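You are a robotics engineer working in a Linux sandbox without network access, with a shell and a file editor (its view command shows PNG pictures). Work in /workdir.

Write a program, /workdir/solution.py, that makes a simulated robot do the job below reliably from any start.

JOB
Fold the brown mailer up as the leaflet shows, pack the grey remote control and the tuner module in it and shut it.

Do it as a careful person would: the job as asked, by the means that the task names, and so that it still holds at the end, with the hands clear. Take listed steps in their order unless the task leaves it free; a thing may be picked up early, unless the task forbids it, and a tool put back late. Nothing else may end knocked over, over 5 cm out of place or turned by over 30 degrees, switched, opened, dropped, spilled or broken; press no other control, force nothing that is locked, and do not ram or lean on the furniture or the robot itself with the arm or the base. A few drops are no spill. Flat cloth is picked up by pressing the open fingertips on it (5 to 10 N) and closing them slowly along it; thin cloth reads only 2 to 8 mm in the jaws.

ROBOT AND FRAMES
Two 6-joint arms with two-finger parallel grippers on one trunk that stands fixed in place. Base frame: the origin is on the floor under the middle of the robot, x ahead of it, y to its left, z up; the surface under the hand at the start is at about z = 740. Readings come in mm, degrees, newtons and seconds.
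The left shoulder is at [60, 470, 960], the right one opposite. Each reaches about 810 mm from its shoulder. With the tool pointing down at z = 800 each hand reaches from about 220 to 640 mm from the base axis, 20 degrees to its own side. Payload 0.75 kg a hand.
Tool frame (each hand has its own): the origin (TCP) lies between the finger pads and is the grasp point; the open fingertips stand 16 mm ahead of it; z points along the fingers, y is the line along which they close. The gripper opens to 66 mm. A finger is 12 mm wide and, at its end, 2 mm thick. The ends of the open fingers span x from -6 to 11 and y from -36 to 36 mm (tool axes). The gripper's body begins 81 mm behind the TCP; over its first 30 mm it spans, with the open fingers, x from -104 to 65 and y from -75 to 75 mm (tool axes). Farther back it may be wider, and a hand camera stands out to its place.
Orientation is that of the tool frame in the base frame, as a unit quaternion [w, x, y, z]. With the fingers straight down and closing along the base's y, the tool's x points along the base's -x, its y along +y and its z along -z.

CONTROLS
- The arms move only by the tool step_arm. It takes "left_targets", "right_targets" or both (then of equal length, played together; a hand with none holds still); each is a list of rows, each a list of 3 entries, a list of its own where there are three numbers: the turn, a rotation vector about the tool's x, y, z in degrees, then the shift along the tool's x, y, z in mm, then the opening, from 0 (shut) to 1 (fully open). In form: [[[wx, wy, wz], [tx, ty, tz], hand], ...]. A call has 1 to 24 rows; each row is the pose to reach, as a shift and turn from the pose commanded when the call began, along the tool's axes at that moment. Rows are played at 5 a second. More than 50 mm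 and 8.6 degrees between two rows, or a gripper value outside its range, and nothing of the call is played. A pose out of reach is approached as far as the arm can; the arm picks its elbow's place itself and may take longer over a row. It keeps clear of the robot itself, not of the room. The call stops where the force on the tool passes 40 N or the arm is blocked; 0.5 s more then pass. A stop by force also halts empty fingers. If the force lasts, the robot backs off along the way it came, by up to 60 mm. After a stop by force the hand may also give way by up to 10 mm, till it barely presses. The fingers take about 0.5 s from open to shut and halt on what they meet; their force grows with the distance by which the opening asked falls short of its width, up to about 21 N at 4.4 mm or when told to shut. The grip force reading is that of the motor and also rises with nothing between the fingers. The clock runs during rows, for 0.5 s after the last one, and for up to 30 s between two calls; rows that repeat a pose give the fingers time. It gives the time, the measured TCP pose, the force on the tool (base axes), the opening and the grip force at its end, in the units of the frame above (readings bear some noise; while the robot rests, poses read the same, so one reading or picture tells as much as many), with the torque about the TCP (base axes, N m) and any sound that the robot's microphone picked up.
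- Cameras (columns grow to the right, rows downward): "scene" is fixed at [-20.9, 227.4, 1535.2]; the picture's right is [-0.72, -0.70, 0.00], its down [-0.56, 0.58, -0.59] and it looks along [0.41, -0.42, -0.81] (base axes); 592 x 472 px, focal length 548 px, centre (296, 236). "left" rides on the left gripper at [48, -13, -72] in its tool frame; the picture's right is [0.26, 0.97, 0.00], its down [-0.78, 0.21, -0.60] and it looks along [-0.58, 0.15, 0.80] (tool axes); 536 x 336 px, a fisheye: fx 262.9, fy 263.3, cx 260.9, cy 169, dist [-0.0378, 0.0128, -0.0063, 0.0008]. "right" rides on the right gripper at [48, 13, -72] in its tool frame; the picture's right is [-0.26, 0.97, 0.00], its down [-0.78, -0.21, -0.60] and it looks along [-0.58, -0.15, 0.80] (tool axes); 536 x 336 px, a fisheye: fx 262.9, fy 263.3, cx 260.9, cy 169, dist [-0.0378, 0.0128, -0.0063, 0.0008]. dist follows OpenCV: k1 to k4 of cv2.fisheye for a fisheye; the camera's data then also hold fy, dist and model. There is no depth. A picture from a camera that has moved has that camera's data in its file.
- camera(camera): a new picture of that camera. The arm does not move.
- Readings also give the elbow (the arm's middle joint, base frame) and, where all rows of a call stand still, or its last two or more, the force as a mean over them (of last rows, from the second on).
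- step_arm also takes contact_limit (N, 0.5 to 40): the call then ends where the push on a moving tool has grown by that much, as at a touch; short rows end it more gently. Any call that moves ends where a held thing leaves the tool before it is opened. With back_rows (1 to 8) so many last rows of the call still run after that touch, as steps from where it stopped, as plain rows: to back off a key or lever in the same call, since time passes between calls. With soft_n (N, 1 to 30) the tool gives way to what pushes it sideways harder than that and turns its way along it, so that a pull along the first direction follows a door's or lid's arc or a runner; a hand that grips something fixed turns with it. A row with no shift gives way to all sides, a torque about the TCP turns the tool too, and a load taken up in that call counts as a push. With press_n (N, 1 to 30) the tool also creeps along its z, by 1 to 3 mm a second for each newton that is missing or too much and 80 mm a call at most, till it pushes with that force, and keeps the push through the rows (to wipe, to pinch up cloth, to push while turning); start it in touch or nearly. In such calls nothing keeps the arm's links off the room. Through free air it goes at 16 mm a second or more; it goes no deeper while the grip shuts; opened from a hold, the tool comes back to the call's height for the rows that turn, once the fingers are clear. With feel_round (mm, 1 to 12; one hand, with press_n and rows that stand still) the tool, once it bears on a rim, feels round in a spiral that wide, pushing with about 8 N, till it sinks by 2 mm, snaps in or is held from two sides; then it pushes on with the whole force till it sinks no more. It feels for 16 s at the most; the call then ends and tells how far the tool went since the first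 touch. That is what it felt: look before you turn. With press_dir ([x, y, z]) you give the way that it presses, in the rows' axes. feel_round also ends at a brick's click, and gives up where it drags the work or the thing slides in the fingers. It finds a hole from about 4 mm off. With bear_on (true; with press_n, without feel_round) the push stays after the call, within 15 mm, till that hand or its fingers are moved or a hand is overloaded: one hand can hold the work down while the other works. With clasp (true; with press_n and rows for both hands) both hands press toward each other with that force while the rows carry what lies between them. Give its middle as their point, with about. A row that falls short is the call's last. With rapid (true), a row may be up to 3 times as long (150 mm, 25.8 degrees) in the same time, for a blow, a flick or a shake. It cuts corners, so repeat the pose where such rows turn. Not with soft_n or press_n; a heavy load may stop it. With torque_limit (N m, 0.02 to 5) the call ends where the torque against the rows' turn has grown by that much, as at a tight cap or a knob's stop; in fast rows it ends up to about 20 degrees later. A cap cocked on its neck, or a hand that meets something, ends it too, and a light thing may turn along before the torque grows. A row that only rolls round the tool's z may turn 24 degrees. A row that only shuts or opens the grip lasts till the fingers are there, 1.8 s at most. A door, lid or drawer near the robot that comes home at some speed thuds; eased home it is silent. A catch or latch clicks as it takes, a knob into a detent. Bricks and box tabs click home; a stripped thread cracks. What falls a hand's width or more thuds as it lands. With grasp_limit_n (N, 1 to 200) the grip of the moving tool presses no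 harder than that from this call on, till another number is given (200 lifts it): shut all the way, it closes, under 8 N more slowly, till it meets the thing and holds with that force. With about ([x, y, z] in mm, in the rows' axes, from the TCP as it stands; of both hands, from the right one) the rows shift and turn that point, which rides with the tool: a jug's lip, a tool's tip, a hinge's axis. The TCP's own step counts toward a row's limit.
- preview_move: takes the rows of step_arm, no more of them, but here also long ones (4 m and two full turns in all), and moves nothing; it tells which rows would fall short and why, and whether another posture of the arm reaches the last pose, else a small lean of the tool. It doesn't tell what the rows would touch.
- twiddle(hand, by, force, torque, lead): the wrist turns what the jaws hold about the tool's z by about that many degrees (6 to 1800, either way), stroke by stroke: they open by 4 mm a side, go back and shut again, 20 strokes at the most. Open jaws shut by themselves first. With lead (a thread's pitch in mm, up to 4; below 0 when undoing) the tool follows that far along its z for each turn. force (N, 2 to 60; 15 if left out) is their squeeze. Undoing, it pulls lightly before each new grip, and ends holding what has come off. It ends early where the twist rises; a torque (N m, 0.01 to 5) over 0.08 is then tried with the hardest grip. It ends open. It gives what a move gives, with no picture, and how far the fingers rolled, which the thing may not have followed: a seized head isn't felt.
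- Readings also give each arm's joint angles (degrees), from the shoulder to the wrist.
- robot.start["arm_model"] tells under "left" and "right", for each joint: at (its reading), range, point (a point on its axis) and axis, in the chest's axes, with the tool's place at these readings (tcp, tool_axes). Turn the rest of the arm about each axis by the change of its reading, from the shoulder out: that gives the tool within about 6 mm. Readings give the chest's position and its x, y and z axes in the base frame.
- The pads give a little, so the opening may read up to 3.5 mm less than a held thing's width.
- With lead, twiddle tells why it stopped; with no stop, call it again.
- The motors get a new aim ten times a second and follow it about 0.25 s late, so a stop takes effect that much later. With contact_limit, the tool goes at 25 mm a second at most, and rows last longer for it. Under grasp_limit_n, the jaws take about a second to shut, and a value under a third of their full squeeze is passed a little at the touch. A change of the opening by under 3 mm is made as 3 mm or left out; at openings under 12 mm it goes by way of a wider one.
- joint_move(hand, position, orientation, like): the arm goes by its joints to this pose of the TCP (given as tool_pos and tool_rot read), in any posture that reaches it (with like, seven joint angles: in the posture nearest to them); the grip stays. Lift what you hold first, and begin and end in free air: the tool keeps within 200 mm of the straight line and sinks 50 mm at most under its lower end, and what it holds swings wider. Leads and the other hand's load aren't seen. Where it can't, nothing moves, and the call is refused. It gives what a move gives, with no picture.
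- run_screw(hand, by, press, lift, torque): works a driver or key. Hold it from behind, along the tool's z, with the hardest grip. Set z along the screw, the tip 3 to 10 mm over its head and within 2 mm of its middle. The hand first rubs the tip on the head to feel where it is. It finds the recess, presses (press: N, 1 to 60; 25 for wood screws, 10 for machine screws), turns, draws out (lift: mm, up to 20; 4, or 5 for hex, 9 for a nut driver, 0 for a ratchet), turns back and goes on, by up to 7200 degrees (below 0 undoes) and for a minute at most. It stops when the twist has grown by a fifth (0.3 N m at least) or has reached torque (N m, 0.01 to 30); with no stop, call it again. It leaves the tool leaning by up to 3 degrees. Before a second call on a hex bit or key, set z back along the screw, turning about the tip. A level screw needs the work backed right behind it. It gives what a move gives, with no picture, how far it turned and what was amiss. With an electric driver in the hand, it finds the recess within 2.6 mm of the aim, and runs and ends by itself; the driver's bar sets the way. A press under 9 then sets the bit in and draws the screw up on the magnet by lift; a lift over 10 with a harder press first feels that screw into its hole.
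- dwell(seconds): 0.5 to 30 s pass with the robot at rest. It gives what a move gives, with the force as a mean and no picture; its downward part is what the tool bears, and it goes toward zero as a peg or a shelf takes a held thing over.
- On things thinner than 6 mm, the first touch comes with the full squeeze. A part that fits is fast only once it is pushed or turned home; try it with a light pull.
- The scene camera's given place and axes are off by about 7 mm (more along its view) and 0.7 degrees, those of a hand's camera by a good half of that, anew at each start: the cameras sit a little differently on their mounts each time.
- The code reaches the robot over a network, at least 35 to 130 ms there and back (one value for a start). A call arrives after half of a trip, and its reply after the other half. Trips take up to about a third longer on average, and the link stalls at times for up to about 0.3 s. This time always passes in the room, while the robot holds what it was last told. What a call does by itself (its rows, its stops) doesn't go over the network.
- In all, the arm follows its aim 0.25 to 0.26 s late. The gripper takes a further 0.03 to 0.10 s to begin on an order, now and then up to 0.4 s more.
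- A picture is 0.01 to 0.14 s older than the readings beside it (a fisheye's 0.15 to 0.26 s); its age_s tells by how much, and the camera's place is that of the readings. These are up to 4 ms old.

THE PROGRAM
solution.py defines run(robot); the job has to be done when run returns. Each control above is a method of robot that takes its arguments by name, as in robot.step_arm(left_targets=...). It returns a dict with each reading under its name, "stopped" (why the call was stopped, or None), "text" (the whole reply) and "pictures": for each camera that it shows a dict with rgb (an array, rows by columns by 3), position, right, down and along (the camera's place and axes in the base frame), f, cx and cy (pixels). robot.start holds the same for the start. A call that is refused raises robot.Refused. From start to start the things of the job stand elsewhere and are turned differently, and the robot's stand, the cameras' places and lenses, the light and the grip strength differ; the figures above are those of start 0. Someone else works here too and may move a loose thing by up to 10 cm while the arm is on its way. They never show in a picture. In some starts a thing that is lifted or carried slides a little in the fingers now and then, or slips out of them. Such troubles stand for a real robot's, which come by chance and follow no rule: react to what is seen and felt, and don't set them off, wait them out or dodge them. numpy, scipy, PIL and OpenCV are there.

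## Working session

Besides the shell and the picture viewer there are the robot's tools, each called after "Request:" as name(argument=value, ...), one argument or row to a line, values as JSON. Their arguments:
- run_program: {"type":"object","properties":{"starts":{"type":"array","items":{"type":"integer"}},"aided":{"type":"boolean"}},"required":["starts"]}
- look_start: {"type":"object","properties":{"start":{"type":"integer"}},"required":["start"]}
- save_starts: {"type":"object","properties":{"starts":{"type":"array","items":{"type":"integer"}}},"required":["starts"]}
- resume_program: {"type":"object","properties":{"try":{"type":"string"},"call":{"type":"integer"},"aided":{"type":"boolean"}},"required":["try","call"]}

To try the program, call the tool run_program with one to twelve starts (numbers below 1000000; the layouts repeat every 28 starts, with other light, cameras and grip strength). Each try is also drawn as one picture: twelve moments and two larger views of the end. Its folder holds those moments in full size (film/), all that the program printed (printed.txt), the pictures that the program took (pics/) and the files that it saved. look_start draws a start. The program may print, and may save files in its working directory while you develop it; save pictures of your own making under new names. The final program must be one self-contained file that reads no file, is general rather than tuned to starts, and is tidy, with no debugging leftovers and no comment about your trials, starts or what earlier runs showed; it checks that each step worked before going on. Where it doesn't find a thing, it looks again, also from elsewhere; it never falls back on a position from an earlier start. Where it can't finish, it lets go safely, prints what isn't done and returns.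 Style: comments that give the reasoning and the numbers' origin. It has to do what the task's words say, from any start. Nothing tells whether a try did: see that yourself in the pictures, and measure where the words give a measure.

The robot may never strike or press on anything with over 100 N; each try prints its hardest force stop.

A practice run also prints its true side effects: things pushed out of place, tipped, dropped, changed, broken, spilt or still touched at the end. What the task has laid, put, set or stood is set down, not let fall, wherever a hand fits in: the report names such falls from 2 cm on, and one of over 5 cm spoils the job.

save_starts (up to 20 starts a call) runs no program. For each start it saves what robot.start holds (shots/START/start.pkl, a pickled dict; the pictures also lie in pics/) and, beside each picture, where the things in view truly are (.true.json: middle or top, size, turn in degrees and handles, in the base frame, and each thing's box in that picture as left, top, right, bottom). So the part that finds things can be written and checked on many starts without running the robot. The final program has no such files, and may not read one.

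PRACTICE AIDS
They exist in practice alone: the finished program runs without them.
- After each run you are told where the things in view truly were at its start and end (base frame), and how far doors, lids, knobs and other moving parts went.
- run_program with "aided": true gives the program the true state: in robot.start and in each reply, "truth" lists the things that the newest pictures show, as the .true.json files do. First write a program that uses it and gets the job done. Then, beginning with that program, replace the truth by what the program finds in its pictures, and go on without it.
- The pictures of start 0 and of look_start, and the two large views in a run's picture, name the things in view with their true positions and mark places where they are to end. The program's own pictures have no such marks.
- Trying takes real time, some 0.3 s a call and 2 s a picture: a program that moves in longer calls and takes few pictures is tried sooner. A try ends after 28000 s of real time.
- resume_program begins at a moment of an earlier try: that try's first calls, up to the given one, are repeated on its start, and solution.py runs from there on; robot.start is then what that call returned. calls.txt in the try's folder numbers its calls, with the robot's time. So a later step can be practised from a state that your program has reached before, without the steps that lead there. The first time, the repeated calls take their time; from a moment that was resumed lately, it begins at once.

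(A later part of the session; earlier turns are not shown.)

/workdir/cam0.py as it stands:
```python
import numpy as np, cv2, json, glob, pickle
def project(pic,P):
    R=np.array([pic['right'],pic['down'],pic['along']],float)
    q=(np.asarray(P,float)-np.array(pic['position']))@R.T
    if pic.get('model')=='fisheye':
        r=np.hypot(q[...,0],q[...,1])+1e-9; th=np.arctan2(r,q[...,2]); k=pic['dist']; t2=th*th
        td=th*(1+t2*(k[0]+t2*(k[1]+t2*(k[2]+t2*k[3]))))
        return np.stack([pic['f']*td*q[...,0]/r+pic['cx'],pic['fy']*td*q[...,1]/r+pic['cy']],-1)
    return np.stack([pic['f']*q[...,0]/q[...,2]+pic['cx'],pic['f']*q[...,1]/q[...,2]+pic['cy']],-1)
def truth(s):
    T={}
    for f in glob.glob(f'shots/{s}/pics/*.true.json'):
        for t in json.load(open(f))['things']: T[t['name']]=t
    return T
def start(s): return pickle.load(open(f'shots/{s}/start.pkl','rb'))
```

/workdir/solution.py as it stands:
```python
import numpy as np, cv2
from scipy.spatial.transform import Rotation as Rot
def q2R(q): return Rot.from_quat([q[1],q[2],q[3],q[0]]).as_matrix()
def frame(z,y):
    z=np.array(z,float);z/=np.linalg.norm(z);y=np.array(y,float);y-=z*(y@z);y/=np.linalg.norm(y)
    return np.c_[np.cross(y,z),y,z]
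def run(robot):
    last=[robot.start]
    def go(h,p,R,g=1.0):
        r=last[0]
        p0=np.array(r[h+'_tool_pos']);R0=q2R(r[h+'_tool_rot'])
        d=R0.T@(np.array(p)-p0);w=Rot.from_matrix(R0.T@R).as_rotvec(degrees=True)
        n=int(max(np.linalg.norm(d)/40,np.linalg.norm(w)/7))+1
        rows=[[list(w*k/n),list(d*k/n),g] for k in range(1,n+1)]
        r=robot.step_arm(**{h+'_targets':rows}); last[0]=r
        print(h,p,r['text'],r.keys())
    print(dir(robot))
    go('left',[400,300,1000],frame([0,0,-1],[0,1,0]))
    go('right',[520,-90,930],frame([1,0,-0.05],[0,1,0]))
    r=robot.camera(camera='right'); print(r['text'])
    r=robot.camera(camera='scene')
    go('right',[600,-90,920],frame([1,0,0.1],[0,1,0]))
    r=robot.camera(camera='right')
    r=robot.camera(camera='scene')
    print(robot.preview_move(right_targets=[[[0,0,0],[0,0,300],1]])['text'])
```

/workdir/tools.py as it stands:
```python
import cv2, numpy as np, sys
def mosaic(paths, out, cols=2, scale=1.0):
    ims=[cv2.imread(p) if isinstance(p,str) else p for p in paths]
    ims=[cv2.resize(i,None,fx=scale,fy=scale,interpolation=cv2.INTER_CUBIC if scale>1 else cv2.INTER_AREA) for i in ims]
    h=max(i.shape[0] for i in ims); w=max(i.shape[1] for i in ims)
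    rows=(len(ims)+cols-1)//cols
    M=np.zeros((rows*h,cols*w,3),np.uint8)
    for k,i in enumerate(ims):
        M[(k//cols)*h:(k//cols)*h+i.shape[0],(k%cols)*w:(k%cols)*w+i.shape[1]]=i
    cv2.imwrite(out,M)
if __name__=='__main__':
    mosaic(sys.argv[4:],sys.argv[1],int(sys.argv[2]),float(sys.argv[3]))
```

View /workdir/v/a.png

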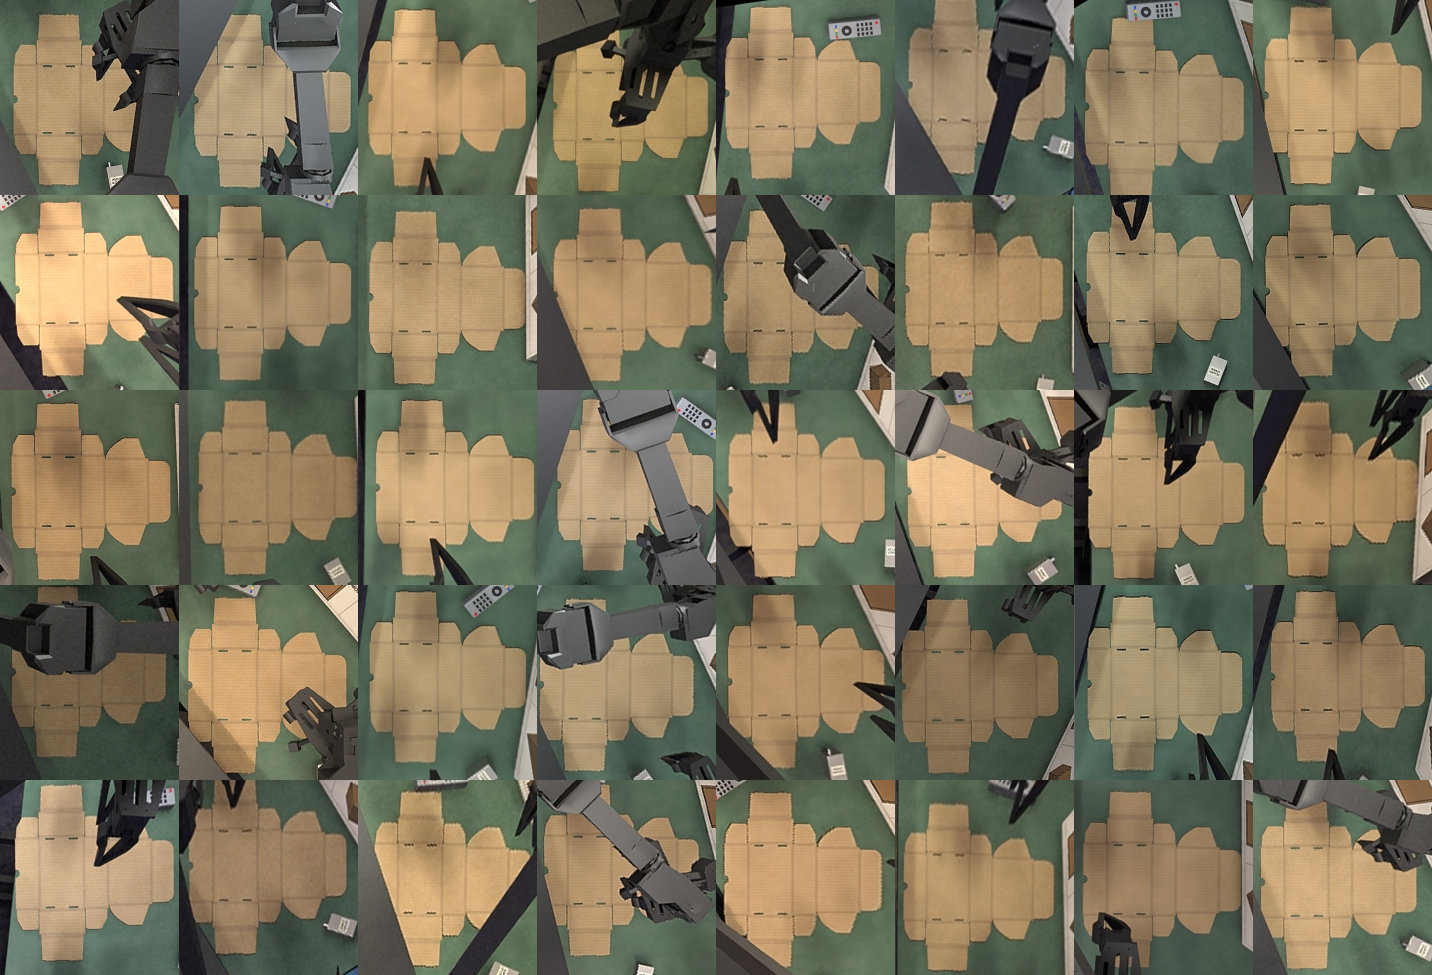

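```bash
cd /workdir; python3 - <<'E'
from cam0 import *
ims=pickle.load(open('/tmp/rect.pkl','rb'))
good=[9,2,4,6,7,10,15,16,17,18,20,26,30,31,36,37,28]
def feat(i):
    i=i.astype(np.float32); f=(i[...,0]-i[...,1])/(i.sum(-1)+30)
    m=cv2.GaussianBlur(f,(0,0),2)
    hi=np.median(m[600:900,350:550]); lo=np.percentile(m,20)
    return np.clip((m-lo)/(hi-lo),0,1).astype(np.float32)
ref=feat(ims[9]); Hs={}
for s in good:
    f=feat(ims[s]); H=np.eye(3,dtype=np.float32)
    for b in (25,8,2):
        _,H=cv2.findTransformECC(cv2.GaussianBlur(ref,(0,0),b),cv2.GaussianBlur(f,(0,0),b),H,cv2.MOTION_HOMOGRAPHY,(3,40,1e-5))
    Hs[s]=H
pts=np.array([[100,100],[1300,100],[1300,1400],[100,1400]],np.float32)
mean=np.mean([cv2.perspectiveTransform(pts[None],H)[0] for H in Hs.values()],0)
Hm=cv2.getPerspectiveTransform(mean.astype(np.float32),pts)
acc=0
for s in good:
    acc=acc+cv2.warpPerspective(ims[s],Hs[s]@Hm,ims[s].shape[1::-1],flags=cv2.INTER_LINEAR|cv2.WARP_INVERSE_MAP).astype(np.float32)
acc/=len(good)
np.save('/tmp/avg.npy',acc)
im=np.clip(acc*1.2,0,255).astype(np.uint8)[...,::-1].copy()
for x in range(-150,310,50):
    cv2.line(im,((x+150)*3,0),((x+150)*3,15),(255,255,255)); cv2.putText(im,str(x),((x+150)*3,30),0,.5,(255,255,255))
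for y in range(-250,250,50):
    cv2.line(im,(0,(y+250)*3),(15,(y+250)*3),(255,255,255)); cv2.putText(im,str(y),(18,(y+250)*3),0,.5,(255,255,255))
cv2.imwrite('v/a.png',im)
f=feat(acc)
cs,_=cv2.findContours((f>.5).astype(np.uint8),cv2.RETR_CCOMP,cv2.CHAIN_APPROX_NONE)
for c in cs:
    if cv2.contourArea(c)>200:
        p=cv2.approxPolyDP(c,2.0,True)[:,0]/3+[-150,-250]; print(np.round(p,1).tolist())
E
```

```text
[[309.7, 225.7], [307.3, 226.7], [307.3, 230.3], [309.0, 234.3], [306.7, 237.0], [307.3, 244.7], [305.7, 246.0], [303.0, 246.0], [301.3, 248.7], [296.7, 249.7], [309.7, 249.7]]
[[-37.7, -222.3], [-43.3, -220.0], [-48.7, -219.7], [-50.3, -218.7], [-51.3, -216.3], [-55.0, -157.7], [-58.3, -152.3], [-59.7, -142.7], [-61.0, -141.3], [-65.3, -142.3], [-98.7, -142.0], [-103.0, -137.7], [-114.7, -115.7], [-116.3, -94.7], [-118.7, -85.7], [-118.3, -13.0], [-117.0, -9.0], [-109.7, -2.7], [-108.7, 3.3], [-110.0, 6.3], [-116.7, 12.0], [-118.3, 16.3], [-119.0, 88.0], [-116.7, 97.7], [-115.3, 117.0], [-112.7, 124.7], [-100.3, 145.0], [-96.3, 146.3], [-77.3, 146.7], [-61.3, 145.7], [-60.0, 147.0], [-58.7, 156.0], [-55.0, 163.0], [-51.7, 221.0], [-49.7, 224.0], [-36.0, 227.7], [-23.3, 227.7], [-15.3, 225.0], [15.3, 224.7], [24.7, 227.3], [37.0, 227.3], [43.3, 224.7], [48.7, 224.0], [51.7, 220.7], [54.7, 164.0], [58.7, 155.7], [60.0, 146.0], [63.0, 145.0], [67.0, 146.3], [89.7, 146.7], [97.3, 146.3], [100.3, 145.0], [104.7, 139.3], [114.0, 121.7], [116.3, 99.0], [119.0, 94.3], [121.7, 95.7], [128.3, 107.3], [137.7, 117.7], [150.0, 127.7], [161.0, 134.7], [169.7, 138.3], [198.3, 138.3], [202.7, 137.0], [206.7, 130.7], [219.0, 94.3], [222.7, 88.0], [233.0, 81.7], [261.3, 81.7], [266.3, 80.7], [272.0, 78.3], [277.7, 73.7], [282.0, 66.3], [283.7, 59.3], [283.3, -53.0], [281.7, -60.3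], [278.3, -66.7], [273.3, -71.7], [268.0, -74.7], [260.0, -76.7], [231.7, -77.3], [222.3, -83.3], [219.0, -87.7], [204.7, -128.0], [201.7, -132.0], [198.3, -133.3], [168.3, -133.7], [162.7, -131.7], [150.0, -123.7], [134.7, -111.0], [127.3, -102.7], [121.0, -91.3], [118.7, -90.0], [116.0, -95.3], [115.0, -112.0], [113.7, -117.0], [103.7, -135.7], [100.0, -140.3], [96.0, -142.0], [61.7, -141.3], [60.0, -142.3], [58.7, -151.0], [54.7, -158.7], [51.7, -216.0], [50.0, -218.7], [36.3, -222.3], [23.7, -222.3], [16.7, -220.0], [9.3, -221.3], [4.7, -219.7], [-15.3, -220.0], [-22.3, -222.7]]
[[283.0, -250.0], [285.3, -246.3], [289.0, -245.0], [289.0, -244.0], [286.7, -242.7], [285.7, -239.7], [286.3, -236.0], [290.7, -232.3], [296.7, -231.0], [298.0, -229.7], [298.3, -222.0], [296.3, -215.7], [299.0, -200.7], [299.3, -177.3], [301.0, -160.3], [305.0, -139.7], [306.0, -137.3], [307.0, -138.3], [307.7, -137.7], [309.7, -120.0], [309.7, -250.0]]
```

View /workdir/v/a.png

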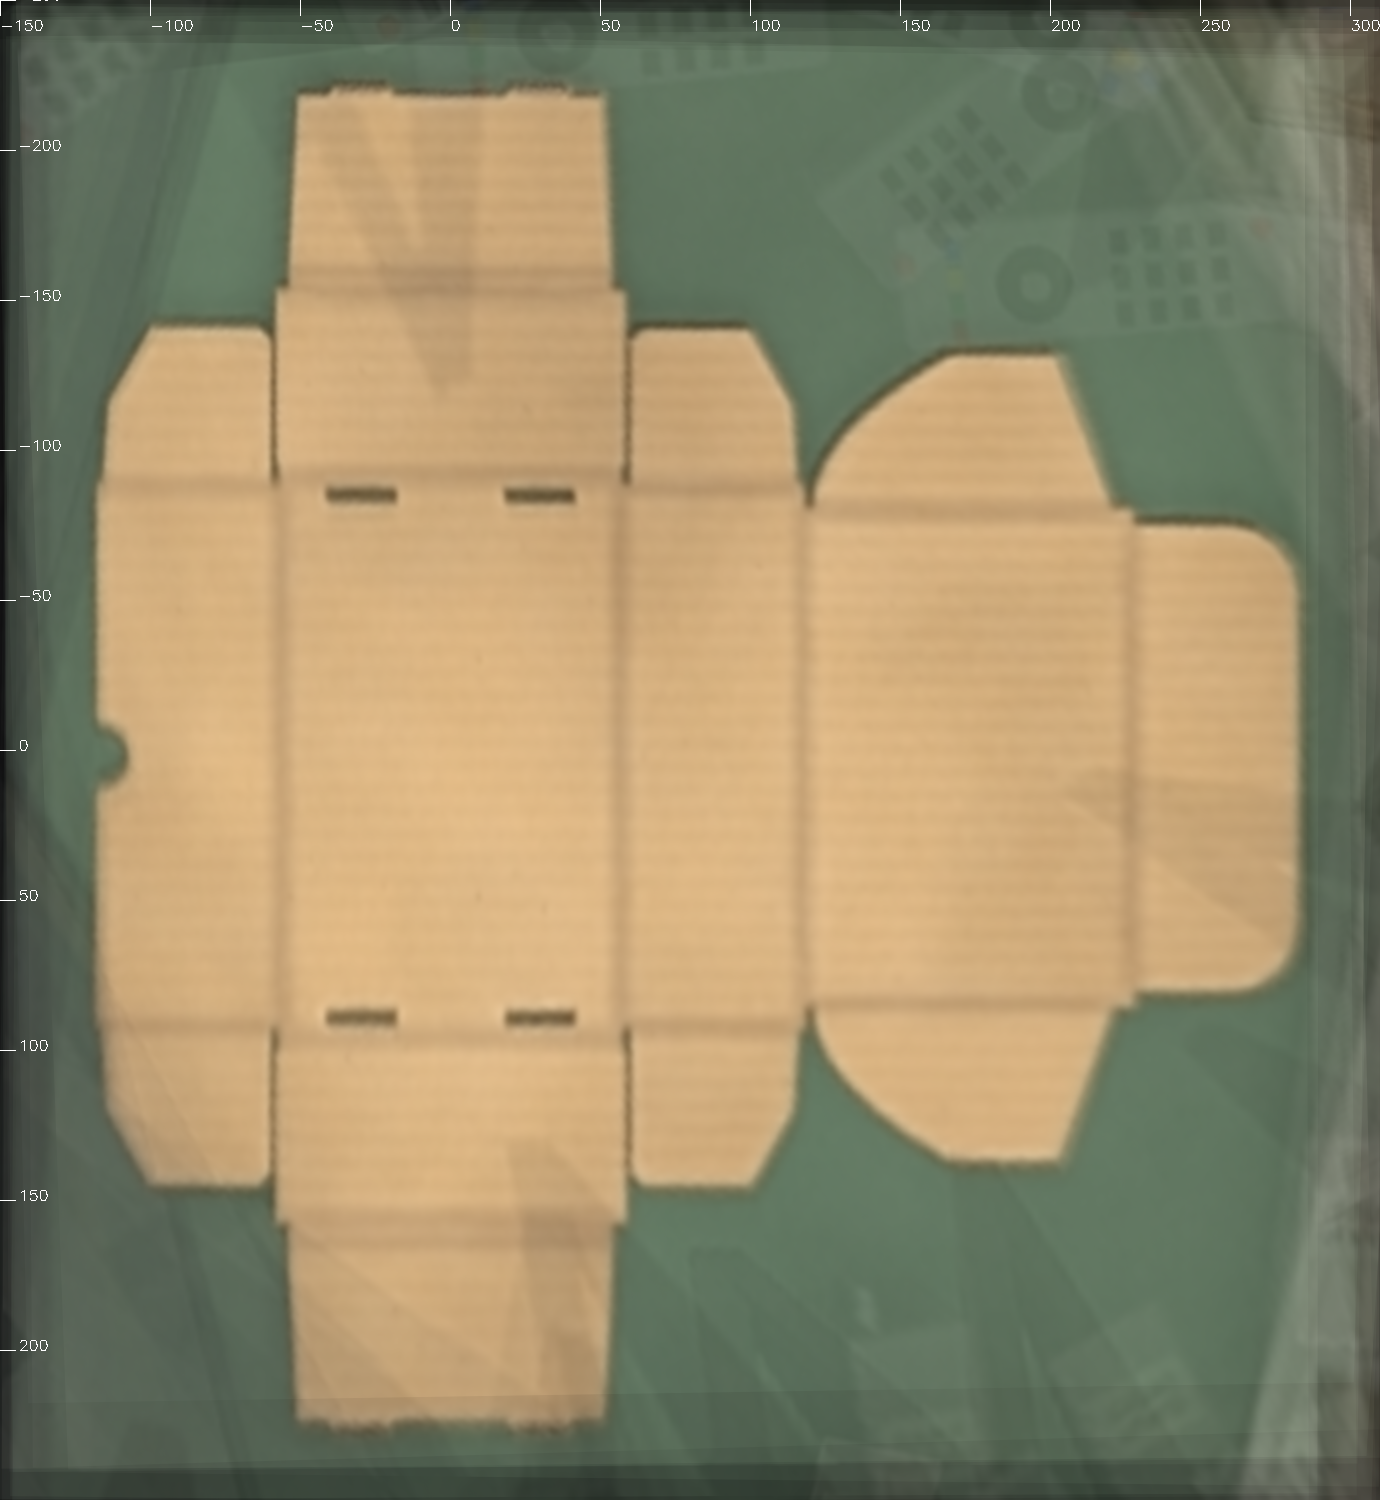

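```bash
cd /workdir; mkdir -p dev; cat > dev/base.py <<'E'
import numpy as np, cv2, pickle, time
from scipy.spatial.transform import Rotation as Rot
from scipy.optimize import least_squares
A=lambda *a: np.array(a,float)
def unit(v):
    v=np.asarray(v,float); return v/np.linalg.norm(v)
def rot(axis,deg): return Rot.from_rotvec(unit(axis)*deg,degrees=True).as_matrix()
def rotvec(R): return Rot.from_matrix(R).as_rotvec(degrees=True)
def fromvec(w): return Rot.from_rotvec(w,degrees=True).as_matrix()
def pose(p=(0,0,0),R=None):
    T=np.eye(4); T[:3,3]=p
    if R is not None: T[:3,:3]=R
    return T
inv=np.linalg.inv
def xf(T,P): return np.asarray(P,float)@T[:3,:3].T+T[:3,3]
def turn_about(p,axis,deg):
    R=rot(axis,deg); return pose(np.asarray(p,float)-R@np.asarray(p,float),R)
def frame(z,y):
    z=unit(z); y=np.asarray(y,float); y=unit(y-z*(y@z)); return np.c_[np.cross(y,z),y,z]
def q2R(q): return Rot.from_quat([q[1],q[2],q[3],q[0]]).as_matrix()
def blend(T0,T1,s):
    return pose(T0[:3,3]+s*(T1[:3,3]-T0[:3,3]),T0[:3,:3]@fromvec(s*rotvec(T0[:3,:3].T@T1[:3,:3])))
SIDE={'left':1,'right':-1}
def rx(a): c,s=np.cos(a),np.sin(a); return np.array([[1,0,0],[0,c,-s],[0,s,c]])
def ry(a): c,s=np.cos(a),np.sin(a); return np.array([[c,0,s],[0,1,0],[-s,0,c]])
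def rz(a): c,s=np.cos(a),np.sin(a); return np.array([[c,-s,0],[s,c,0],[0,0,1]])
UP,UPF,FORE,HAND=299.9,59.4,300.0,199.8
def fk(h,q,full=False):
    """q: six joint angles in degrees"""
    s=SIDE[h]; a=np.radians(q); p0=A(60,470*s,960)
    R1=rz(-s*a[0]); R2=R1@ry(a[1]); p1=p0+R2@A(UPF,0,UP); R3=R2@ry(a[2]); p2=p1+R3@A(0,0,FORE)
    R4=R3@rz(-s*a[3]); R5=R4@ry(a[4]); R6=R5@rz(-s*a[5]); p3=p2+R6@A(0,0,HAND)
    T=pose(p3,R6)
    if full: return T,[p0,p0,p1,p2,p2,p2],[-s*R1[:,2],R2[:,1],R3[:,1],-s*R4[:,2],R5[:,1],-s*R6[:,2]],[R1,R2,R3,R4,R5,R6]
    return T
def joints(r,h): return np.array(r[h+'_joint angles'])[[0,1,3,4,5,6]]
def read_pose(r,h): return pose(r[h+'_tool_pos'],q2R(r[h+'_tool_rot']))
E
python3 - <<'E'
import sys; sys.path.insert(0,'dev')
from base import *
from cam0 import start
for s in (0,1,5):
  d=start(s)
  for h in SIDE:
    m=d['arm_model'][h]; q=np.array(m['at'])[[0,1,3,4,5,6]]
    T,P,Ax,_=fk(h,q,True); print(h,np.round(T[:3,3]-read_pose(d,h)[:3,3],1),np.round(rotvec(T[:3,:3].T@read_pose(d,h)[:3,:3]),1),np.round(np.sum(np.array(Ax)*np.array(m['axis'])[[0,1,3,4,5,6]],1),2))
    pic=d['pictures'][h]; C=pose(pic['position'],np.c_[pic['right'],pic['down'],pic['along']]); print(np.round(inv(read_pose(d,h))@C,3)[:3].tolist(),pic['f'],pic['cx'],pic['cy'],pic['dist'])
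E
```

```text
left [-0.   0.1 -0.1] [-0. -0. -0.] [1. 1. 1. 1. 1. 1.]
[[0.255, -0.775, -0.578, 48.141], [0.967, 0.205, 0.152, -12.437], [0.001, -0.598, 0.802, -71.728]] 262.9 260.9 169.0 [-0.0378  0.0128 -0.0063  0.0008]
right [-0.4 -0.1 -0.1] [ 0.1 -0.  -0. ] [1. 1. 1. 1. 1. 1.]
[[-0.258, -0.774, -0.578, 48.637], [0.966, -0.208, -0.153, 13.265], [-0.001, -0.598, 0.802, -71.702]] 262.9 260.9 169.0 [-0.0378  0.0128 -0.0063  0.0008]
left [-0.3 -0.1 -0.2] [ 0.   0.  -0.1] [1. 1. 1. 1. 1. 1.]
[[0.256, -0.775, -0.578, 48.096], [0.967, 0.204, 0.154, -12.803], [-0.001, -0.598, 0.801, -71.787]] 262.9 260.9 169.0 [-0.0378  0.0128 -0.0063  0.0008]
right [-0.3 -0.1 -0.2] [-0.  -0.1  0. ] [1. 1. 1. 1. 1. 1.]
[[-0.256, -0.776, -0.576, 47.852], [0.967, -0.206, -0.151, 12.386], [-0.001, -0.596, 0.803, -71.392]] 262.9 260.9 169.0 [-0.0378  0.0128 -0.0063  0.0008]
left [-0.1  0.  -0. ] [ 0. -0.  0.] [1. 1. 1. 1. 1. 1.]
[[0.257, -0.776, -0.576, 48.012], [0.966, 0.205, 0.155, -13.224], [-0.002, -0.597, 0.802, -71.991]] 262.9 260.9 169.0 [-0.0378  0.0128 -0.0063  0.0008]
right [ 0.1 -0.2 -0.4] [-0.  -0.1  0. ] [1. 1. 1. 1. 1. 1.]
[[-0.256, -0.777, -0.575, 47.366], [0.967, -0.206, -0.152, 12.614], [-0.0, -0.595, 0.804, -71.532]] 262.9 260.9 169.0 [-0.0378  0.0128 -0.0063  0.0008]
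```

```bash
cd /workdir; cat >> dev/base.py <<'E'
QLO=A(-175,-104,2,-175,-105,-175); QHI=A(175,70,178,175,126,175)
def ik(h,T,near=None):
    s=SIDE[h]; w=T[:3,3]-HAND*T[:3,2]-A(60,470*s,960)
    a0=-s*np.arctan2(w[1],w[0]); r=np.hypot(w[0],w[1]); d=np.linalg.norm(w); L=np.hypot(UP,UPF); o=np.arctan2(UPF,UP)
    c=(d*d-L*L-FORE*FORE)/(2*L*FORE)
    if abs(c)>1: return None
    e=np.arccos(c); a1=np.arctan2(r,w[2])-np.arctan2(FORE*np.sin(e),L+FORE*c)-o; a2=e+o
    M=(rz(-s*a0)@ry(a1+a2)).T@T[:3,:3]
    b=np.arccos(np.clip(M[2,2],-1,1)); f=np.arctan2(M[1,2],M[0,2]); g=np.arctan2(M[2,1],-M[2,0])
    out=[]
    for ff,bb,gg in((f,b,g),(f+np.pi,-b,g+np.pi)):
        q=np.degrees([a0,a1,a2,-s*ff,bb,-s*gg]); q=(q+180)%360-180; out.append(q)
    if near is None: return out[0]
    return min(out,key=lambda q:np.abs(q-near).sum())
def margin(q): return -99 if q is None else float(min((q-QLO).min(),(QHI-q).min()))
def aim(head,pitch,roll=0.):
    """tool pointing along heading (deg from +x), pitch below level; roll 0 = jaws level, camera below/behind"""
    return rz(np.radians(head))@ry(np.radians(90+pitch))@rz(np.radians(roll))
class Bot:
    def __init__(s,robot,state=None):
        s.r=robot; s.last=robot.start; s.log=[]
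        s.cmd={h:read_pose(s.last,h) for h in SIDE}
        s.grip={h:1.0 for h in SIDE}
        if state: s.cmd,s.grip=state
    def meas(s,h): return read_pose(s.last,h)
    def q(s,h): return joints(s.last,h)
    def note(s,kind,r,**k):
        s.log.append(dict(kind=kind,r={a:b for a,b in r.items() if a!='text'},cmd={h:s.cmd[h].copy() for h in SIDE},grip=dict(s.grip),**k))
    def save(s): pickle.dump(s.log,open('log.pkl','wb'))
    def play(s,paths,**kw):
        """paths: {hand: [(T,grip),...]} one per row"""
        n=max(len(p) for p in paths.values())
        paths={h:p+[p[-1]]*(n-len(p)) for h,p in paths.items()}
        for i in range(0,n,24):
            args={}
            for h,p in paths.items():
                I=inv(s.cmd[h])
                args[h+'_targets']=[[rotvec((I@T)[:3,:3]).tolist(),(I@T)[:3,3].tolist(),float(g)] for T,g in p[i:i+24]]
            r=s.r.step_arm(**args,**kw); s.last=r
            for h,p in paths.items():
                s.cmd[h],s.grip[h]=p[min(i+23,n-1)]
                if r['stopped'] or 'press_n' in kw: s.cmd[h]=s.meas(h)
            s.note('move',r)
            if r['stopped']: print('STOP',r['stopped']); break
        return r
    def line(s,h,Ts,g=None,mm=30,deg=7,hold=0):
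        rows=[];T0=s.cmd[h];g=s.grip[h] if g is None else g
        for T in (Ts if isinstance(Ts,list) else [Ts]):
            n=int(max(np.linalg.norm(T[:3,3]-T0[:3,3])/mm,np.linalg.norm(rotvec(T0[:3,:3].T@T[:3,:3]))/deg))+1
            rows+=[(blend(T0,T,k/n),g) for k in range(1,n+1)]; T0=T
        return rows+[rows[-1]]*hold
    def go(s,h,Ts,g=None,mm=30,deg=7,hold=0,**kw): return s.play({h:s.line(h,Ts,g,mm,deg,hold)},**kw)
    def both(s,L,R,gl=None,gr=None,mm=30,hold=0,**kw): return s.play({'left':s.line('left',L,gl,mm,7,hold),'right':s.line('right',R,gr,mm,7,hold)},**kw)
    def pic(s,c):
        r=s.r.camera(camera=c); s.note('pic',r,cam=c,read=dict(s.last,pictures=None,text=None)); s.truth=r.get('truth'); return r['pictures'][c]
    def show(s,h,tag=''):
        d=s.meas(h); c=s.cmd[h]
        print(tag,h,'t',s.last['t'],'meas',np.round(d[:3,3],1),'m-c',np.round(d[:3,3]-c[:3,3],1),np.round(rotvec(d[:3,:3]@c[:3,:3].T),1),'F',s.last[h+'_ft_force'],'w',s.last[h+'_grip_width'],s.last[h+'_grasp_force'],'q',s.q(h))
E
cat > dev/e1.py <<'E'
def run(robot):
    b=Bot(robot)
    park={h:pose((330,330*SIDE[h],1000),aim(0,90)) for h in SIDE}
    b.both(park['left'],park['right'],0,0)
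    b.pic('scene')
    for h in SIDE:
        s=SIDE[h]
        P=[(370,100,950,0,90,0),(370,60,860,-30,80,0),(370,120,800,-60,70,0),(370,230,790,-90,45,0),(370,230,790,-90,45,90),(370,230,790,-90,45,-90),(370,100,790,-90,60,-90),(370,0,790,-60,60,-90),
           (370,0,790,-60,60,0),(370,0,790,-60,60,90),(260,60,790,-30,70,0),(470,100,790,-90,60,0),(470,150,790,-120,60,0),(470,150,790,-120,60,90),(370,100,850,-90,90,0),(370,100,850,-180,90,0),(370,60,860,-30,80,0),(370,100,950,0,90,0)]
        for x,y,z,hd,pt,rl in P:
            T=pose((x,y*s,z),aim(hd*s,pt,rl*s))
            m=margin(ik(h,T,b.q(h)))
            if m<2: print('skip',x,y,z,hd,pt,rl,ik(h,T,b.q(h))); continue
            b.go(h,T,hold=2); b.show(h); b.pic(h)
        b.pic('scene')
        b.go(h,park[h])
    b.save()
E
cat dev/base.py dev/e1.py > solution.py
```

```text
(no output)
```

Request:
run_program(
  starts=[10],
  aided=true,
)

```text
start 10: the program ran to its end; ended at 113 s after 80 calls; force stops 2, the hardest at 40 N; side effects: screen blower tipped; screen brush tipped; screen blower was pushed out of place; screen brush was pushed out of place; picture: runs/004_start10/film.png
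truly, at the start (base frame, mm): brown mailer middle [372.0, -4.0, 741.0], turned -90.0 degrees; grey remote control middle [371.0, -353.0, 749.0], turned 87.0 degrees; brown mailer inside top [376.0, -3.0, 743.0], turned -90.0 degrees; tuner module middle [395.0, 300.0, 748.0], turned 51.0 degrees; brown mailer right front ear middle [287.0, -119.0, 741.0], turned to -0.0 degrees (shut 90.0, open 0.0); brown mailer right outer wall middle [372.0, -128.0, 741.0], turned to -0.0 degrees (shut 90.0, open 0.0); brown mailer right wall top middle [373.0, -161.0, 741.0], turned to 0.0 degrees (shut 90.0, open 0.0); brown mailer right inner wall middle [373.0, -195.0, 741.0], turned to 0.0 degrees (shut 90.0, open 0.0); brown mailer left front ear middle [285.0, 111.0, 741.0], turned to -0.0 degrees (shut 90.0, open 0.0); brown mailer front wall middle [285.0, -4.0, 741.0], turned to 0.0 degrees (shut 90.0, open 0.0); brown mailer left outer wall middle [371.0, 120.0, 741.0], turned to -0.0 degrees (shut 90.0, open 0.0); brown mailer right back ear middle [458.0, -118.0, 741.0], turned to 0.0 degrees (shut 90.0, open 0.0); brown mailer left wall top middle [370.0, 154.0, 741.0], turned to 0.0 degrees (shut 90.0, open 0.0); brown mailer left inner wall middle [370.0, 188.0, 741.0], turned to 0.0 degrees (shut 90.0, open 0.0); brown mailer back wall middle [459.0, -3.0, 741.0], turned to -0.0 degrees (shut 90.0, open 0.0); brown mailer left back ear middle [456.0, 112.0, 741.0], turned to 0.0 degrees (shut 90.0, open 0.0)
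truly, at the end (base frame, mm): brown mailer middle [373.0, -7.0, 741.0], turned -90.0 degrees; grey remote control middle [371.0, -353.0, 749.0], turned 87.0 degrees; brown mailer inside top [377.0, -7.0, 743.0], turned -90.0 degrees; tuner module middle [395.0, 300.0, 748.0], turned 51.0 degrees; brown mailer right inner wall middle [372.0, -198.0, 742.0], turned to 0.0 degrees (shut 90.0, open 0.0); swab tube middle [475.0, 377.0, 785.0], turned -90.0 degrees; air blower middle [474.0, 332.0, 760.0], turned -119.0 degrees; brown mailer left inner wall middle [373.0, 184.0, 742.0], turned to 0.0 degrees (shut 90.0, open 0.0); lens brush middle [362.0, 379.0, 750.0], turned -56.0 degrees; brown mailer right wall top middle [372.0, -165.0, 742.0], turned to 0.0 degrees (shut 90.0, open 0.0); brown mailer left wall top middle [373.0, 151.0, 742.0], turned to 0.0 degrees (shut 90.0, open 0.0); brown mailer right outer wall middle [372.0, -131.0, 742.0], turned to 0.0 degrees (shut 90.0, open 0.0); brown mailer right front ear middle [287.0, -122.0, 742.0], turned to 0.0 degrees (shut 90.0, open 0.0); brown mailer left outer wall middle [373.0, 117.0, 742.0], turned to 0.0 degrees (shut 90.0, open 0.0); brown mailer right back ear middle [458.0, -122.0, 742.0], turned to 0.0 degrees (shut 90.0, open 0.0); screen cleaner middle [550.0, 377.0, 792.0], turned -90.0 degrees
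truly, parts that move: brown mailer right front ear turns from 90 (shut) to 0 (open) degrees: -0 at the start, -0 to -0 on the way, 0 at the end; brown mailer right outer wall turns from 90 (shut) to 0 (open) degrees: -0 at the start, -0 to -0 on the way, 0 at the end; brown mailer right wall top turns from 90 (shut) to 0 (open) degrees: 0 at the start, 0 to 0 on the way, 0 at the end; brown mailer right inner wall turns from 90 (shut) to 0 (open) degrees: 0 at the start, 0 to 0 on the way, 0 at the end; brown mailer left front ear turns from 90 (shut) to 0 (open) degrees: -0 at the start, -0 to -0 on the way, 0 at the end; brown mailer front wall turns from 90 (shut) to 0 (open) degrees: 0 at the start, 0 to 0 on the way, 0 at the end; brown mailer left outer wall turns from 90 (shut) to 0 (open) degrees: -0 at the start, -0 to -0 on the way, 0 at the end; brown mailer right back ear turns from 90 (shut) to 0 (open) degrees: 0 at the start, 0 to 0.6 on the way, 0 at the end
.5] w 0.0 15.5 q [ 46.7  28.1 107.8  11.   25.9 -22.4]
 right t 60.5 meas [ 371.3 -224.9  793.2] m-c [1.3 5.1 3.2] [ 0.7 -0.4 -0.1] F [0.7, 0.9, 1.2] w 0.0 15.5 q [  18.2   27.1  125.7   80.4   43.4 -141.6]
 right t 62.5 meas [ 369.  -227.3  791.5] m-c [-1.   2.7  1.5] [  0.1  41.7 -41. ] F [-2.2, -0.9, 2.7] w 0.0 16.2 q [  18.    27.3  125.7   79.2   43.7 -172.3]
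 right t 69.5 meas [ 369.2 -227.3  791.4] m-c [-0.8  2.7  1.4] [ -0.   39.5 -38.6] F [-1.5, 0.0, 0.8] w 0.0 16.6 q [ 18.   27.3 125.6  78.9  43.8   4.7]
 right t 71.7 meas [ 445.1 -126.4  763. ] m-c [ 75.1 -26.4 -27. ] [ -0.4  39.6 -39. ] F [-8.4, -2.7, 2.6] w 0.0 16.3 q [28.  47.5 84.  48.8 54.7 46.9]
 right t 73.9 meas [504.3 -42.  755.4] m-c [134.3 -42.  -34.6] [  0.9  39.8 -38.2] F [-13.7, -10.6, 15.6] w 0.0 15.6 q [ 36.7  65.4  42.9  25.6  64.9 103.6]
 right t 77.7 meas [504.4 -39.6 755.1] m-c [134.4 -39.6 -34.9] [  1.3  39.5 -38.8] F [6.1, 4.9, 13.2] w 0.0 15.9 q [36.9 65.5 42.7 25.4 64.5 14.3]
 right t 81.4 meas [497.2 -33.  758.1] m-c [127.2 -33.  -31.9] [  1.   40.  -37.9] F [1.1, 1.3, 14.4] w 0.0 15.5 q [ 37.7  65.3  42.4  25.5  65.1 -75.5]
 right t 86.0 meas [405.9 -35.2 802.9] m-c [145.9  24.8  12.9] [ -1.5  39.7 -39.4] F [7.7, 8.5, -3.4] w 0.0 16.1 q [45.  57.4 48.1 18.4 81.6 53.1]
STOP stopped in row 10 (right hand): the force on the tool passed its limit at 40 N (the readings are from after the stop); the commanded pose is now the measured one
 right t 88.7 meas [ 478.5 -117.1  757.6] m-c [0. 0. 0.] [0. 0. 0.] F [9.3, 4.0, 0.8] w 0.0 0.1 q [ 26.8  53.9  72.4  47.5  59.3 -39.1]
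 right t 92.3 meas [ 464.9 -149.8  781.5] m-c [-5.1  0.2 -8.5] [-1.2  0.6  0.4] F [10.5, 4.7, -4.5] w 0.0 0.0 q [  27.5   47.9   74.7   32.7   64.4 -109. ]
 right t 95.1 meas [ 463.9 -150.5  781.7] m-c [-6.1 -0.5 -8.3] [ -8.1  11.5 -21.8] F [1.0, 0.5, -3.4] w 0.0 0.0 q [  27.6   47.8   74.7   32.4   64.5 -173. ]
 right t 99.9 meas [403.3 -62.9 858.5] m-c [33.3 37.1  8.5] [ -7.1   9.2 -19.7] F [-9.3, -11.7, -0.8] w 0.0 0.0 q [ 48.3  52.   46.3   4.   92.5 -22.2]
 right t 103.7 meas [403.5 -61.4 858.2] m-c [33.5 38.6  8.2] [ -6.9   9.2 -20.3] F [-6.9, -6.7, -0.3] w 0.0 0.1 q [  48.4   52.3   45.8    4.2   92.6 -111.6]
 right t 109.2 meas [417.7 -23.8 861.8] m-c [47.7 36.2  1.8] [ -7.1   9.5 -19.7] F [-9.8, -13.5, 0.3] w 0.0 0.1 q [51.8 56.5 36.2 -1.6 90.4 41.2]
 right t 110.6 meas [419.6 -40.5 916.1] m-c [ 49.6  59.5 -33.9] [-5.2  5.3 -6.3] F [-4.2, -4.2, -0.4] w 0.0 0.0 q [ 49.7  62.3  14.6   1.2 110.4  56.3]
```

```bash
cd /workdir; ls runs; d=$(ls -d runs/* | tail -1); ls $d; cut -c1-200 $d/printed.txt
```

```text
003_start10
004_start10
calls.txt
film
film.png
log.pkl
pics
printed.txt
solution.py
 left t 5.0 meas [367.3 101.5 950.2] m-c [-2.7  1.5  0.2] [-0.2  0.  -0. ] F [-4.6, 7.2, -2.1] w 0.0 16.2 q [50.1 25.8 74.5  0.1 79.5 50. ]
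 left t 7.2 meas [371.3  59.7 865.3] m-c [ 1.3 -0.3  5.3] [-0.4 -0.2  0.6] F [0.7, -0.2, 2.4] w 0.0 16.1 q [54.4 31.6 82.6 -4.9 56.4 27.4]
 left t 9.4 meas [368.8 120.2 794.3] m-c [-1.2  0.2 -5.7] [0.6 0.9 0.2] F [4.9, -4.7, -3.5] w 0.0 16.0 q [ 46.6  27.9 107.6  10.6  26.5 -22.1]
 left t 11.7 meas [370.6 225.7 794.3] m-c [ 0.6 -4.3  4.3] [-0.8 -0.7 -0.3] F [-0.2, -0.6, 4.1] w 0.0 16.1 q [  18.1   26.9  125.9   80.2   43.6 -142. ]
 left t 13.7 meas [369.1 226.7 792.9] m-c [-0.9 -3.3  2.9] [-0.2 39.7 38.8] F [-4.6, 1.3, 2.9] w 0.0 15.7 q [  18.1   27.   125.7   79.    43.7 -175. ]
 left t 15.6 meas [369.6 227.  793.1] m-c [-0.4 -3.   3.1] [ -0.9 -89.  -90. ] F [-3.0, -0.5, -0.4] w 0.0 15.3 q [  18.1   27.   125.3   77.5   43.7 -175.6]
 left t 16.5 meas [370.  226.5 793.3] m-c [  0.  126.5   3.3] [  -9.1  -76.8 -101.1] F [-2.8, 0.7, 1.0] w 0.0 15.5 q [  18.1   27.   125.2   77.6   43.7 -175.8]
 left t 17.7 meas [353.7 222.  777.7] m-c [-16.3 222.  -12.3] [   5.7  -82.3 -119.4] F [0.1, -0.4, 3.0] w 0.0 16.1 q [  18.1   30.8  126.4   82.3   46.9 -175.4]
 left t 18.7 meas [352.9 222.7 777.1] m-c [-17.1 222.7 -12.9] [-14.2 -20.9 -54.7] F [-0.4, 0.4, 2.9] w 0.0 15.9 q [  18.    30.9  126.4   82.1   47.1 -175.4]
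 left t 19.7 meas [352.  223.1 776.6] m-c [-18.  223.1 -13.4] [-23.5  34.6  15.7] F [-4.0, 0.5, 1.8] w 0.0 15.7 q [  18.    30.9  126.4   81.5   47.1 -175.6]
 left t 24.3 meas [244.9 263.6 822. ] m-c [-15.1 203.6  32. ] [-23.4  34.8  15.7] F [4.1, -2.3, -5.2] w 0.0 16.1 q [ 24.5   7.1 144.2  58.5  40.7 -32.6]
STOP stopped in row 7 (left hand): the force on the tool passed its limit at 40 N (the readings are from after the stop); the commanded pose is now the measured one
 left t 26.3 meas [322.  289.6 762.1] m-c [0. 0. 0.] [0. 0. 0.] F [-1.3, -0.9, 7.8] w 0.0 0.0 q [  6.6  32.3 131.   70.4  52.4 -90.4]
 left t 30.1 meas [468.8 156.6 787.1] m-c [-1.2  6.6 -2.9] [0.2 0.2 0.6] F [-7.5, 3.6, 2.9] w 0.0 0.2 q [  26.4   46.7   76.1   33.6   63.6 -109.9]
 left t 32.9 meas [470.7 155.  788.2] m-c [ 0.7  5.  -1.8] [ 6.6 10.5 21.4] F [-7.6, 4.5, 2.8] w 0.0 0.1 q [  26.6   47.    75.    33.1   64.2 -175.1]
 left t 37.6 meas [409.3  68.1 854.5] m-c [ 39.3 -31.9   4.5] [ 6.7 10.5 21.1] F [-8.5, 10.5, -0.1] w 0.0 0.1 q [ 47.1  52.4  46.4   5.1  92.3 -22.1]
 left t 41.4 meas [409.3  67.2 854.2] m-c [ 39.3 -32.8   4.2] [ 6.8 10.5 21.6] F [-8.4, 8.4, 0.0] w 0.0 0.2 q [  47.2   52.9   45.5    5.1   92.9 -111.5]
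 left t 47.0 meas [425.3  30.1 858.6] m-c [ 55.3 -29.9  -1.4] [ 6.7 10.7 20.9] F [-9.9, 12.4, -1.0] w 0.0 0.0 q [50.5 57.3 35.4 -0.5 90.9 41.2]
 left t 48.4 meas [426.1  44.5 911.9] m-c [ 56.1 -55.5 -38.1] [4.6 5.9 7.3] F [-4.3, 4.8, -0.3] w 0.0 0.2 q [ 48.7  61.7  16.8   1.9 108.8  56.4]
 right t 53.8 meas [ 368.5 -103.2  949.3] m-c [-1.5 -3.2 -0.7] [0.3 0.2 0. ] F [-5.7, -6.6, -2.7] w 0.0 16.0 q [49.8 25.8 74.9  0.4 79.3 49.6]
 right t 55.9 meas [371.4 -59.1 864.4] m-c [1.4 0.9 4.4] [ 0.4  0.  -0.5] F [0.0, 0.4, 2.4] w 0.0 15.8 q [54.3 31.9 82.2 -4.7 56.7 27.2]
 right t 58.1 meas [ 367.7 -119.5  792.7] m-c [-2.3  0.5 -7.3] [-0.4  0.8 -0. ] F [5.7, 6.3, -3.5] w 0.0 15.5 q [ 46.7  28.1 107.8  11.   25.9 -22.4]
 right t 60.5 meas [ 371.3 -224.9  793.2] m-c [1.3 5.1 3.2] [ 0.7 -0.4 -0.1] F [0.7, 0.9, 1.2] w 0.0 15.5 q [  18.2   27.1  125.7   80.4   43.4 -141.6]
 right t 62.5 meas [ 369.  -227.3  791.5] m-c [-1.   2.7  1.5] [  0.1  41.7 -41. ] F [-2.2, -0.9, 2.7] w 0.0 16.2 q [  18.    27.3  125.7   79.2   43.7 -172.3]
 right t 69.5 meas [ 369.2 -227.3  791.4] m-c [-0.8  2.7  1.4] [ -0.   39.5 -38.6] F [-1.5, 0.0, 0.8] w 0.0 16.6 q [ 18.   27.3 125.6  78.9  43.8   4.7]
 right t 71.7 meas [ 445.1 -126.4  763. ] m-c [ 75.1 -26.4 -27. ] [ -0.4  39.6 -39. ] F [-8.4, -2.7, 2.6] w 0.0 16.3 q [28.  47.5 84.  48.8 54.7 46.9]
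 right t 73.9 meas [504.3 -42.  755.4] m-c [134.3 -42.  -34.6] [  0.9  39.8 -38.2] F [-13.7, -10.6, 15.6] w 0.0 15.6 q [ 36.7  65.4  42.9  25.6  64.9 103.6]
 right t 77.7 meas [504.4 -39.6 755.1] m-c [134.4 -39.6 -34.9] [  1.3  39.5 -38.8] F [6.1, 4.9, 13.2] w 0.0 15.9 q [36.9 65.5 42.7 25.4 64.5 14.3]
 right t 81.4 meas [497.2 -33.  758.1] m-c [127.2 -33.  -31.9] [  1.   40.  -37.9] F [1.1, 1.3, 14.4] w 0.0 15.5 q [ 37.7  65.3  42.4  25.5  65.1 -75.5]
 right t 86.0 meas [405.9 -35.2 802.9] m-c [145.9  24.8  12.9] [ -1.5  39.7 -39.4] F [7.7, 8.5, -3.4] w 0.0 16.1 q [45.  57.4 48.1 18.4 81.6 53.1]
STOP stopped in row 10 (right hand): the force on the tool passed its limit at 40 N (the readings are from after the stop); the commanded pose is now the measured one
 right t 88.7 meas [ 478.5 -117.1  757.6] m-c [0. 0. 0.] [0. 0. 0.] F [9.3, 4.0, 0.8] w 0.0 0.1 q [ 26.8  53.9  72.4  47.5  59.3 -39.1]
 right t 92.3 meas [ 464.9 -149.8  781.5] m-c [-5.1  0.2 -8.5] [-1.2  0.6  0.4] F [10.5, 4.7, -4.5] w 0.0 0.0 q [  27.5   47.9   74.7   32.7   64.4 -109. ]
 right t 95.1 meas [ 463.9 -150.5  781.7] m-c [-6.1 -0.5 -8.3] [ -8.1  11.5 -21.8] F [1.0, 0.5, -3.4] w 0.0 0.0 q [  27.6   47.8   74.7   32.4   64.5 -173. ]
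 right t 99.9 meas [403.3 -62.9 858.5] m-c [33.3 37.1  8.5] [ -7.1   9.2 -19.7] F [-9.3, -11.7, -0.8] w 0.0 0.0 q [ 48.3  52.   46.3   4.   92.5 -22.2]
 right t 103.7 meas [403.5 -61.4 858.2] m-c [33.5 38.6  8.2] [ -6.9   9.2 -20.3] F [-6.9, -6.7, -0.3] w 0.0 0.1 q [  48.4   52.3   45.8    4.2   92.6 -111.6]
 right t 109.2 meas [417.7 -23.8 861.8] m-c [47.7 36.2  1.8] [ -7.1   9.5 -19.7] F [-9.8, -13.5, 0.3] w 0.0 0.1 q [51.8 56.5 36.2 -1.6 90.4 41.2]
 right t 110.6 meas [419.6 -40.5 916.1] m-c [ 49.6  59.5 -33.9] [-5.2  5.3 -6.3] F [-4.2, -4.2, -0.4] w 0.0 0.0 q [ 49.7  62.3  14.6   1.2 110.4  56.3]
```

```bash
cd /workdir; ls runs/004_start10/pics/*.png | tr '\n' ' ' | sed 's#runs/004_start10/pics/##g'; python3 tools.py v/a.png 3 1 runs/004_start10/pics/{004,006,008,010,012,024,028,030,032}_left.png
```

```text
000_left.png 000_right.png 000_scene.png 002_scene.png 004_left.png 006_left.png 009_left.png 011_left.png 013_left.png 017_left.png 019_left.png 021_left.png 023_left.png 025_left.png 028_left.png 031_left.png 033_left.png 036_left.png 038_left.png 041_left.png 044_left.png 046_left.png 047_scene.png 051_right.png 053_right.png 055_right.png 058_right.png 060_right.png 064_right.png 066_right.png 069_right.png 071_right.png 074_right.png 076_right.png 079_right.png 081_right.png 084_right.png 086_right.png 089_right.png 092_right.png 094_right.png 095_scene.png [ WARN:0@0.025] global loadsave.cpp:275 findDecoder imread_('runs/004_start10/pics/008_left.png'): can't open/read file: check file path/integrity
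[ WARN:0@0.025] global loadsave.cpp:275 findDecoder imread_('runs/004_start10/pics/010_left.png'): can't open/read file: check file path/integrity
[ WARN:0@0.025] global loadsave.cpp:275 findDecoder imread_('runs/004_start10/pics/012_left.png'): can't open/read file: check file path/integrity
[ WARN:0@0.025] global loadsave.cpp:275 findDecoder imread_('runs/004_start10/pics/024_left.png'): can't open/read file: check file path/integrity
[ WARN:0@0.033] global loadsave.cpp:275 findDecoder imread_('runs/004_start10/pics/030_left.png'): can't open/read file: check file path/integrity
[ WARN:0@0.033] global loadsave.cpp:275 findDecoder imread_('runs/004_start10/pics/032_left.png'): can't open/read file: check file path/integrity
Traceback (most recent call last):
  File "/workdir/tools.py", line 12, in <module>
    mosaic(sys.argv[4:],sys.argv[1],int(sys.argv[2]),float(sys.argv[3]))
    ~~~~~~^^^^^^^^^^^^^^^^^^^^^^^^^^^^^^^^^^^^^^^^^^^^^^^^^^^^^^^^^^^^^^
  File "/workdir/tools.py", line 4, in mosaic
    ims=[cv2.resize(i,None,fx=scale,fy=scale,interpolation=cv2.INTER_CUBIC if scale>1 else cv2.INTER_AREA) for i in ims]
         ~~~~~~~~~~^^^^^^^^^^^^^^^^^^^^^^^^^^^^^^^^^^^^^^^^^^^^^^^^^^^^^^^^^^^^^^^^^^^^^^^^^^^^^^^^^^^^^^^
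cv2.error: OpenCV(4.12.0) /io/opencv/modules/imgproc/src/resize.cpp:4208: error: (-215:Assertion failed) !ssize.empty() in function 'resize'
```

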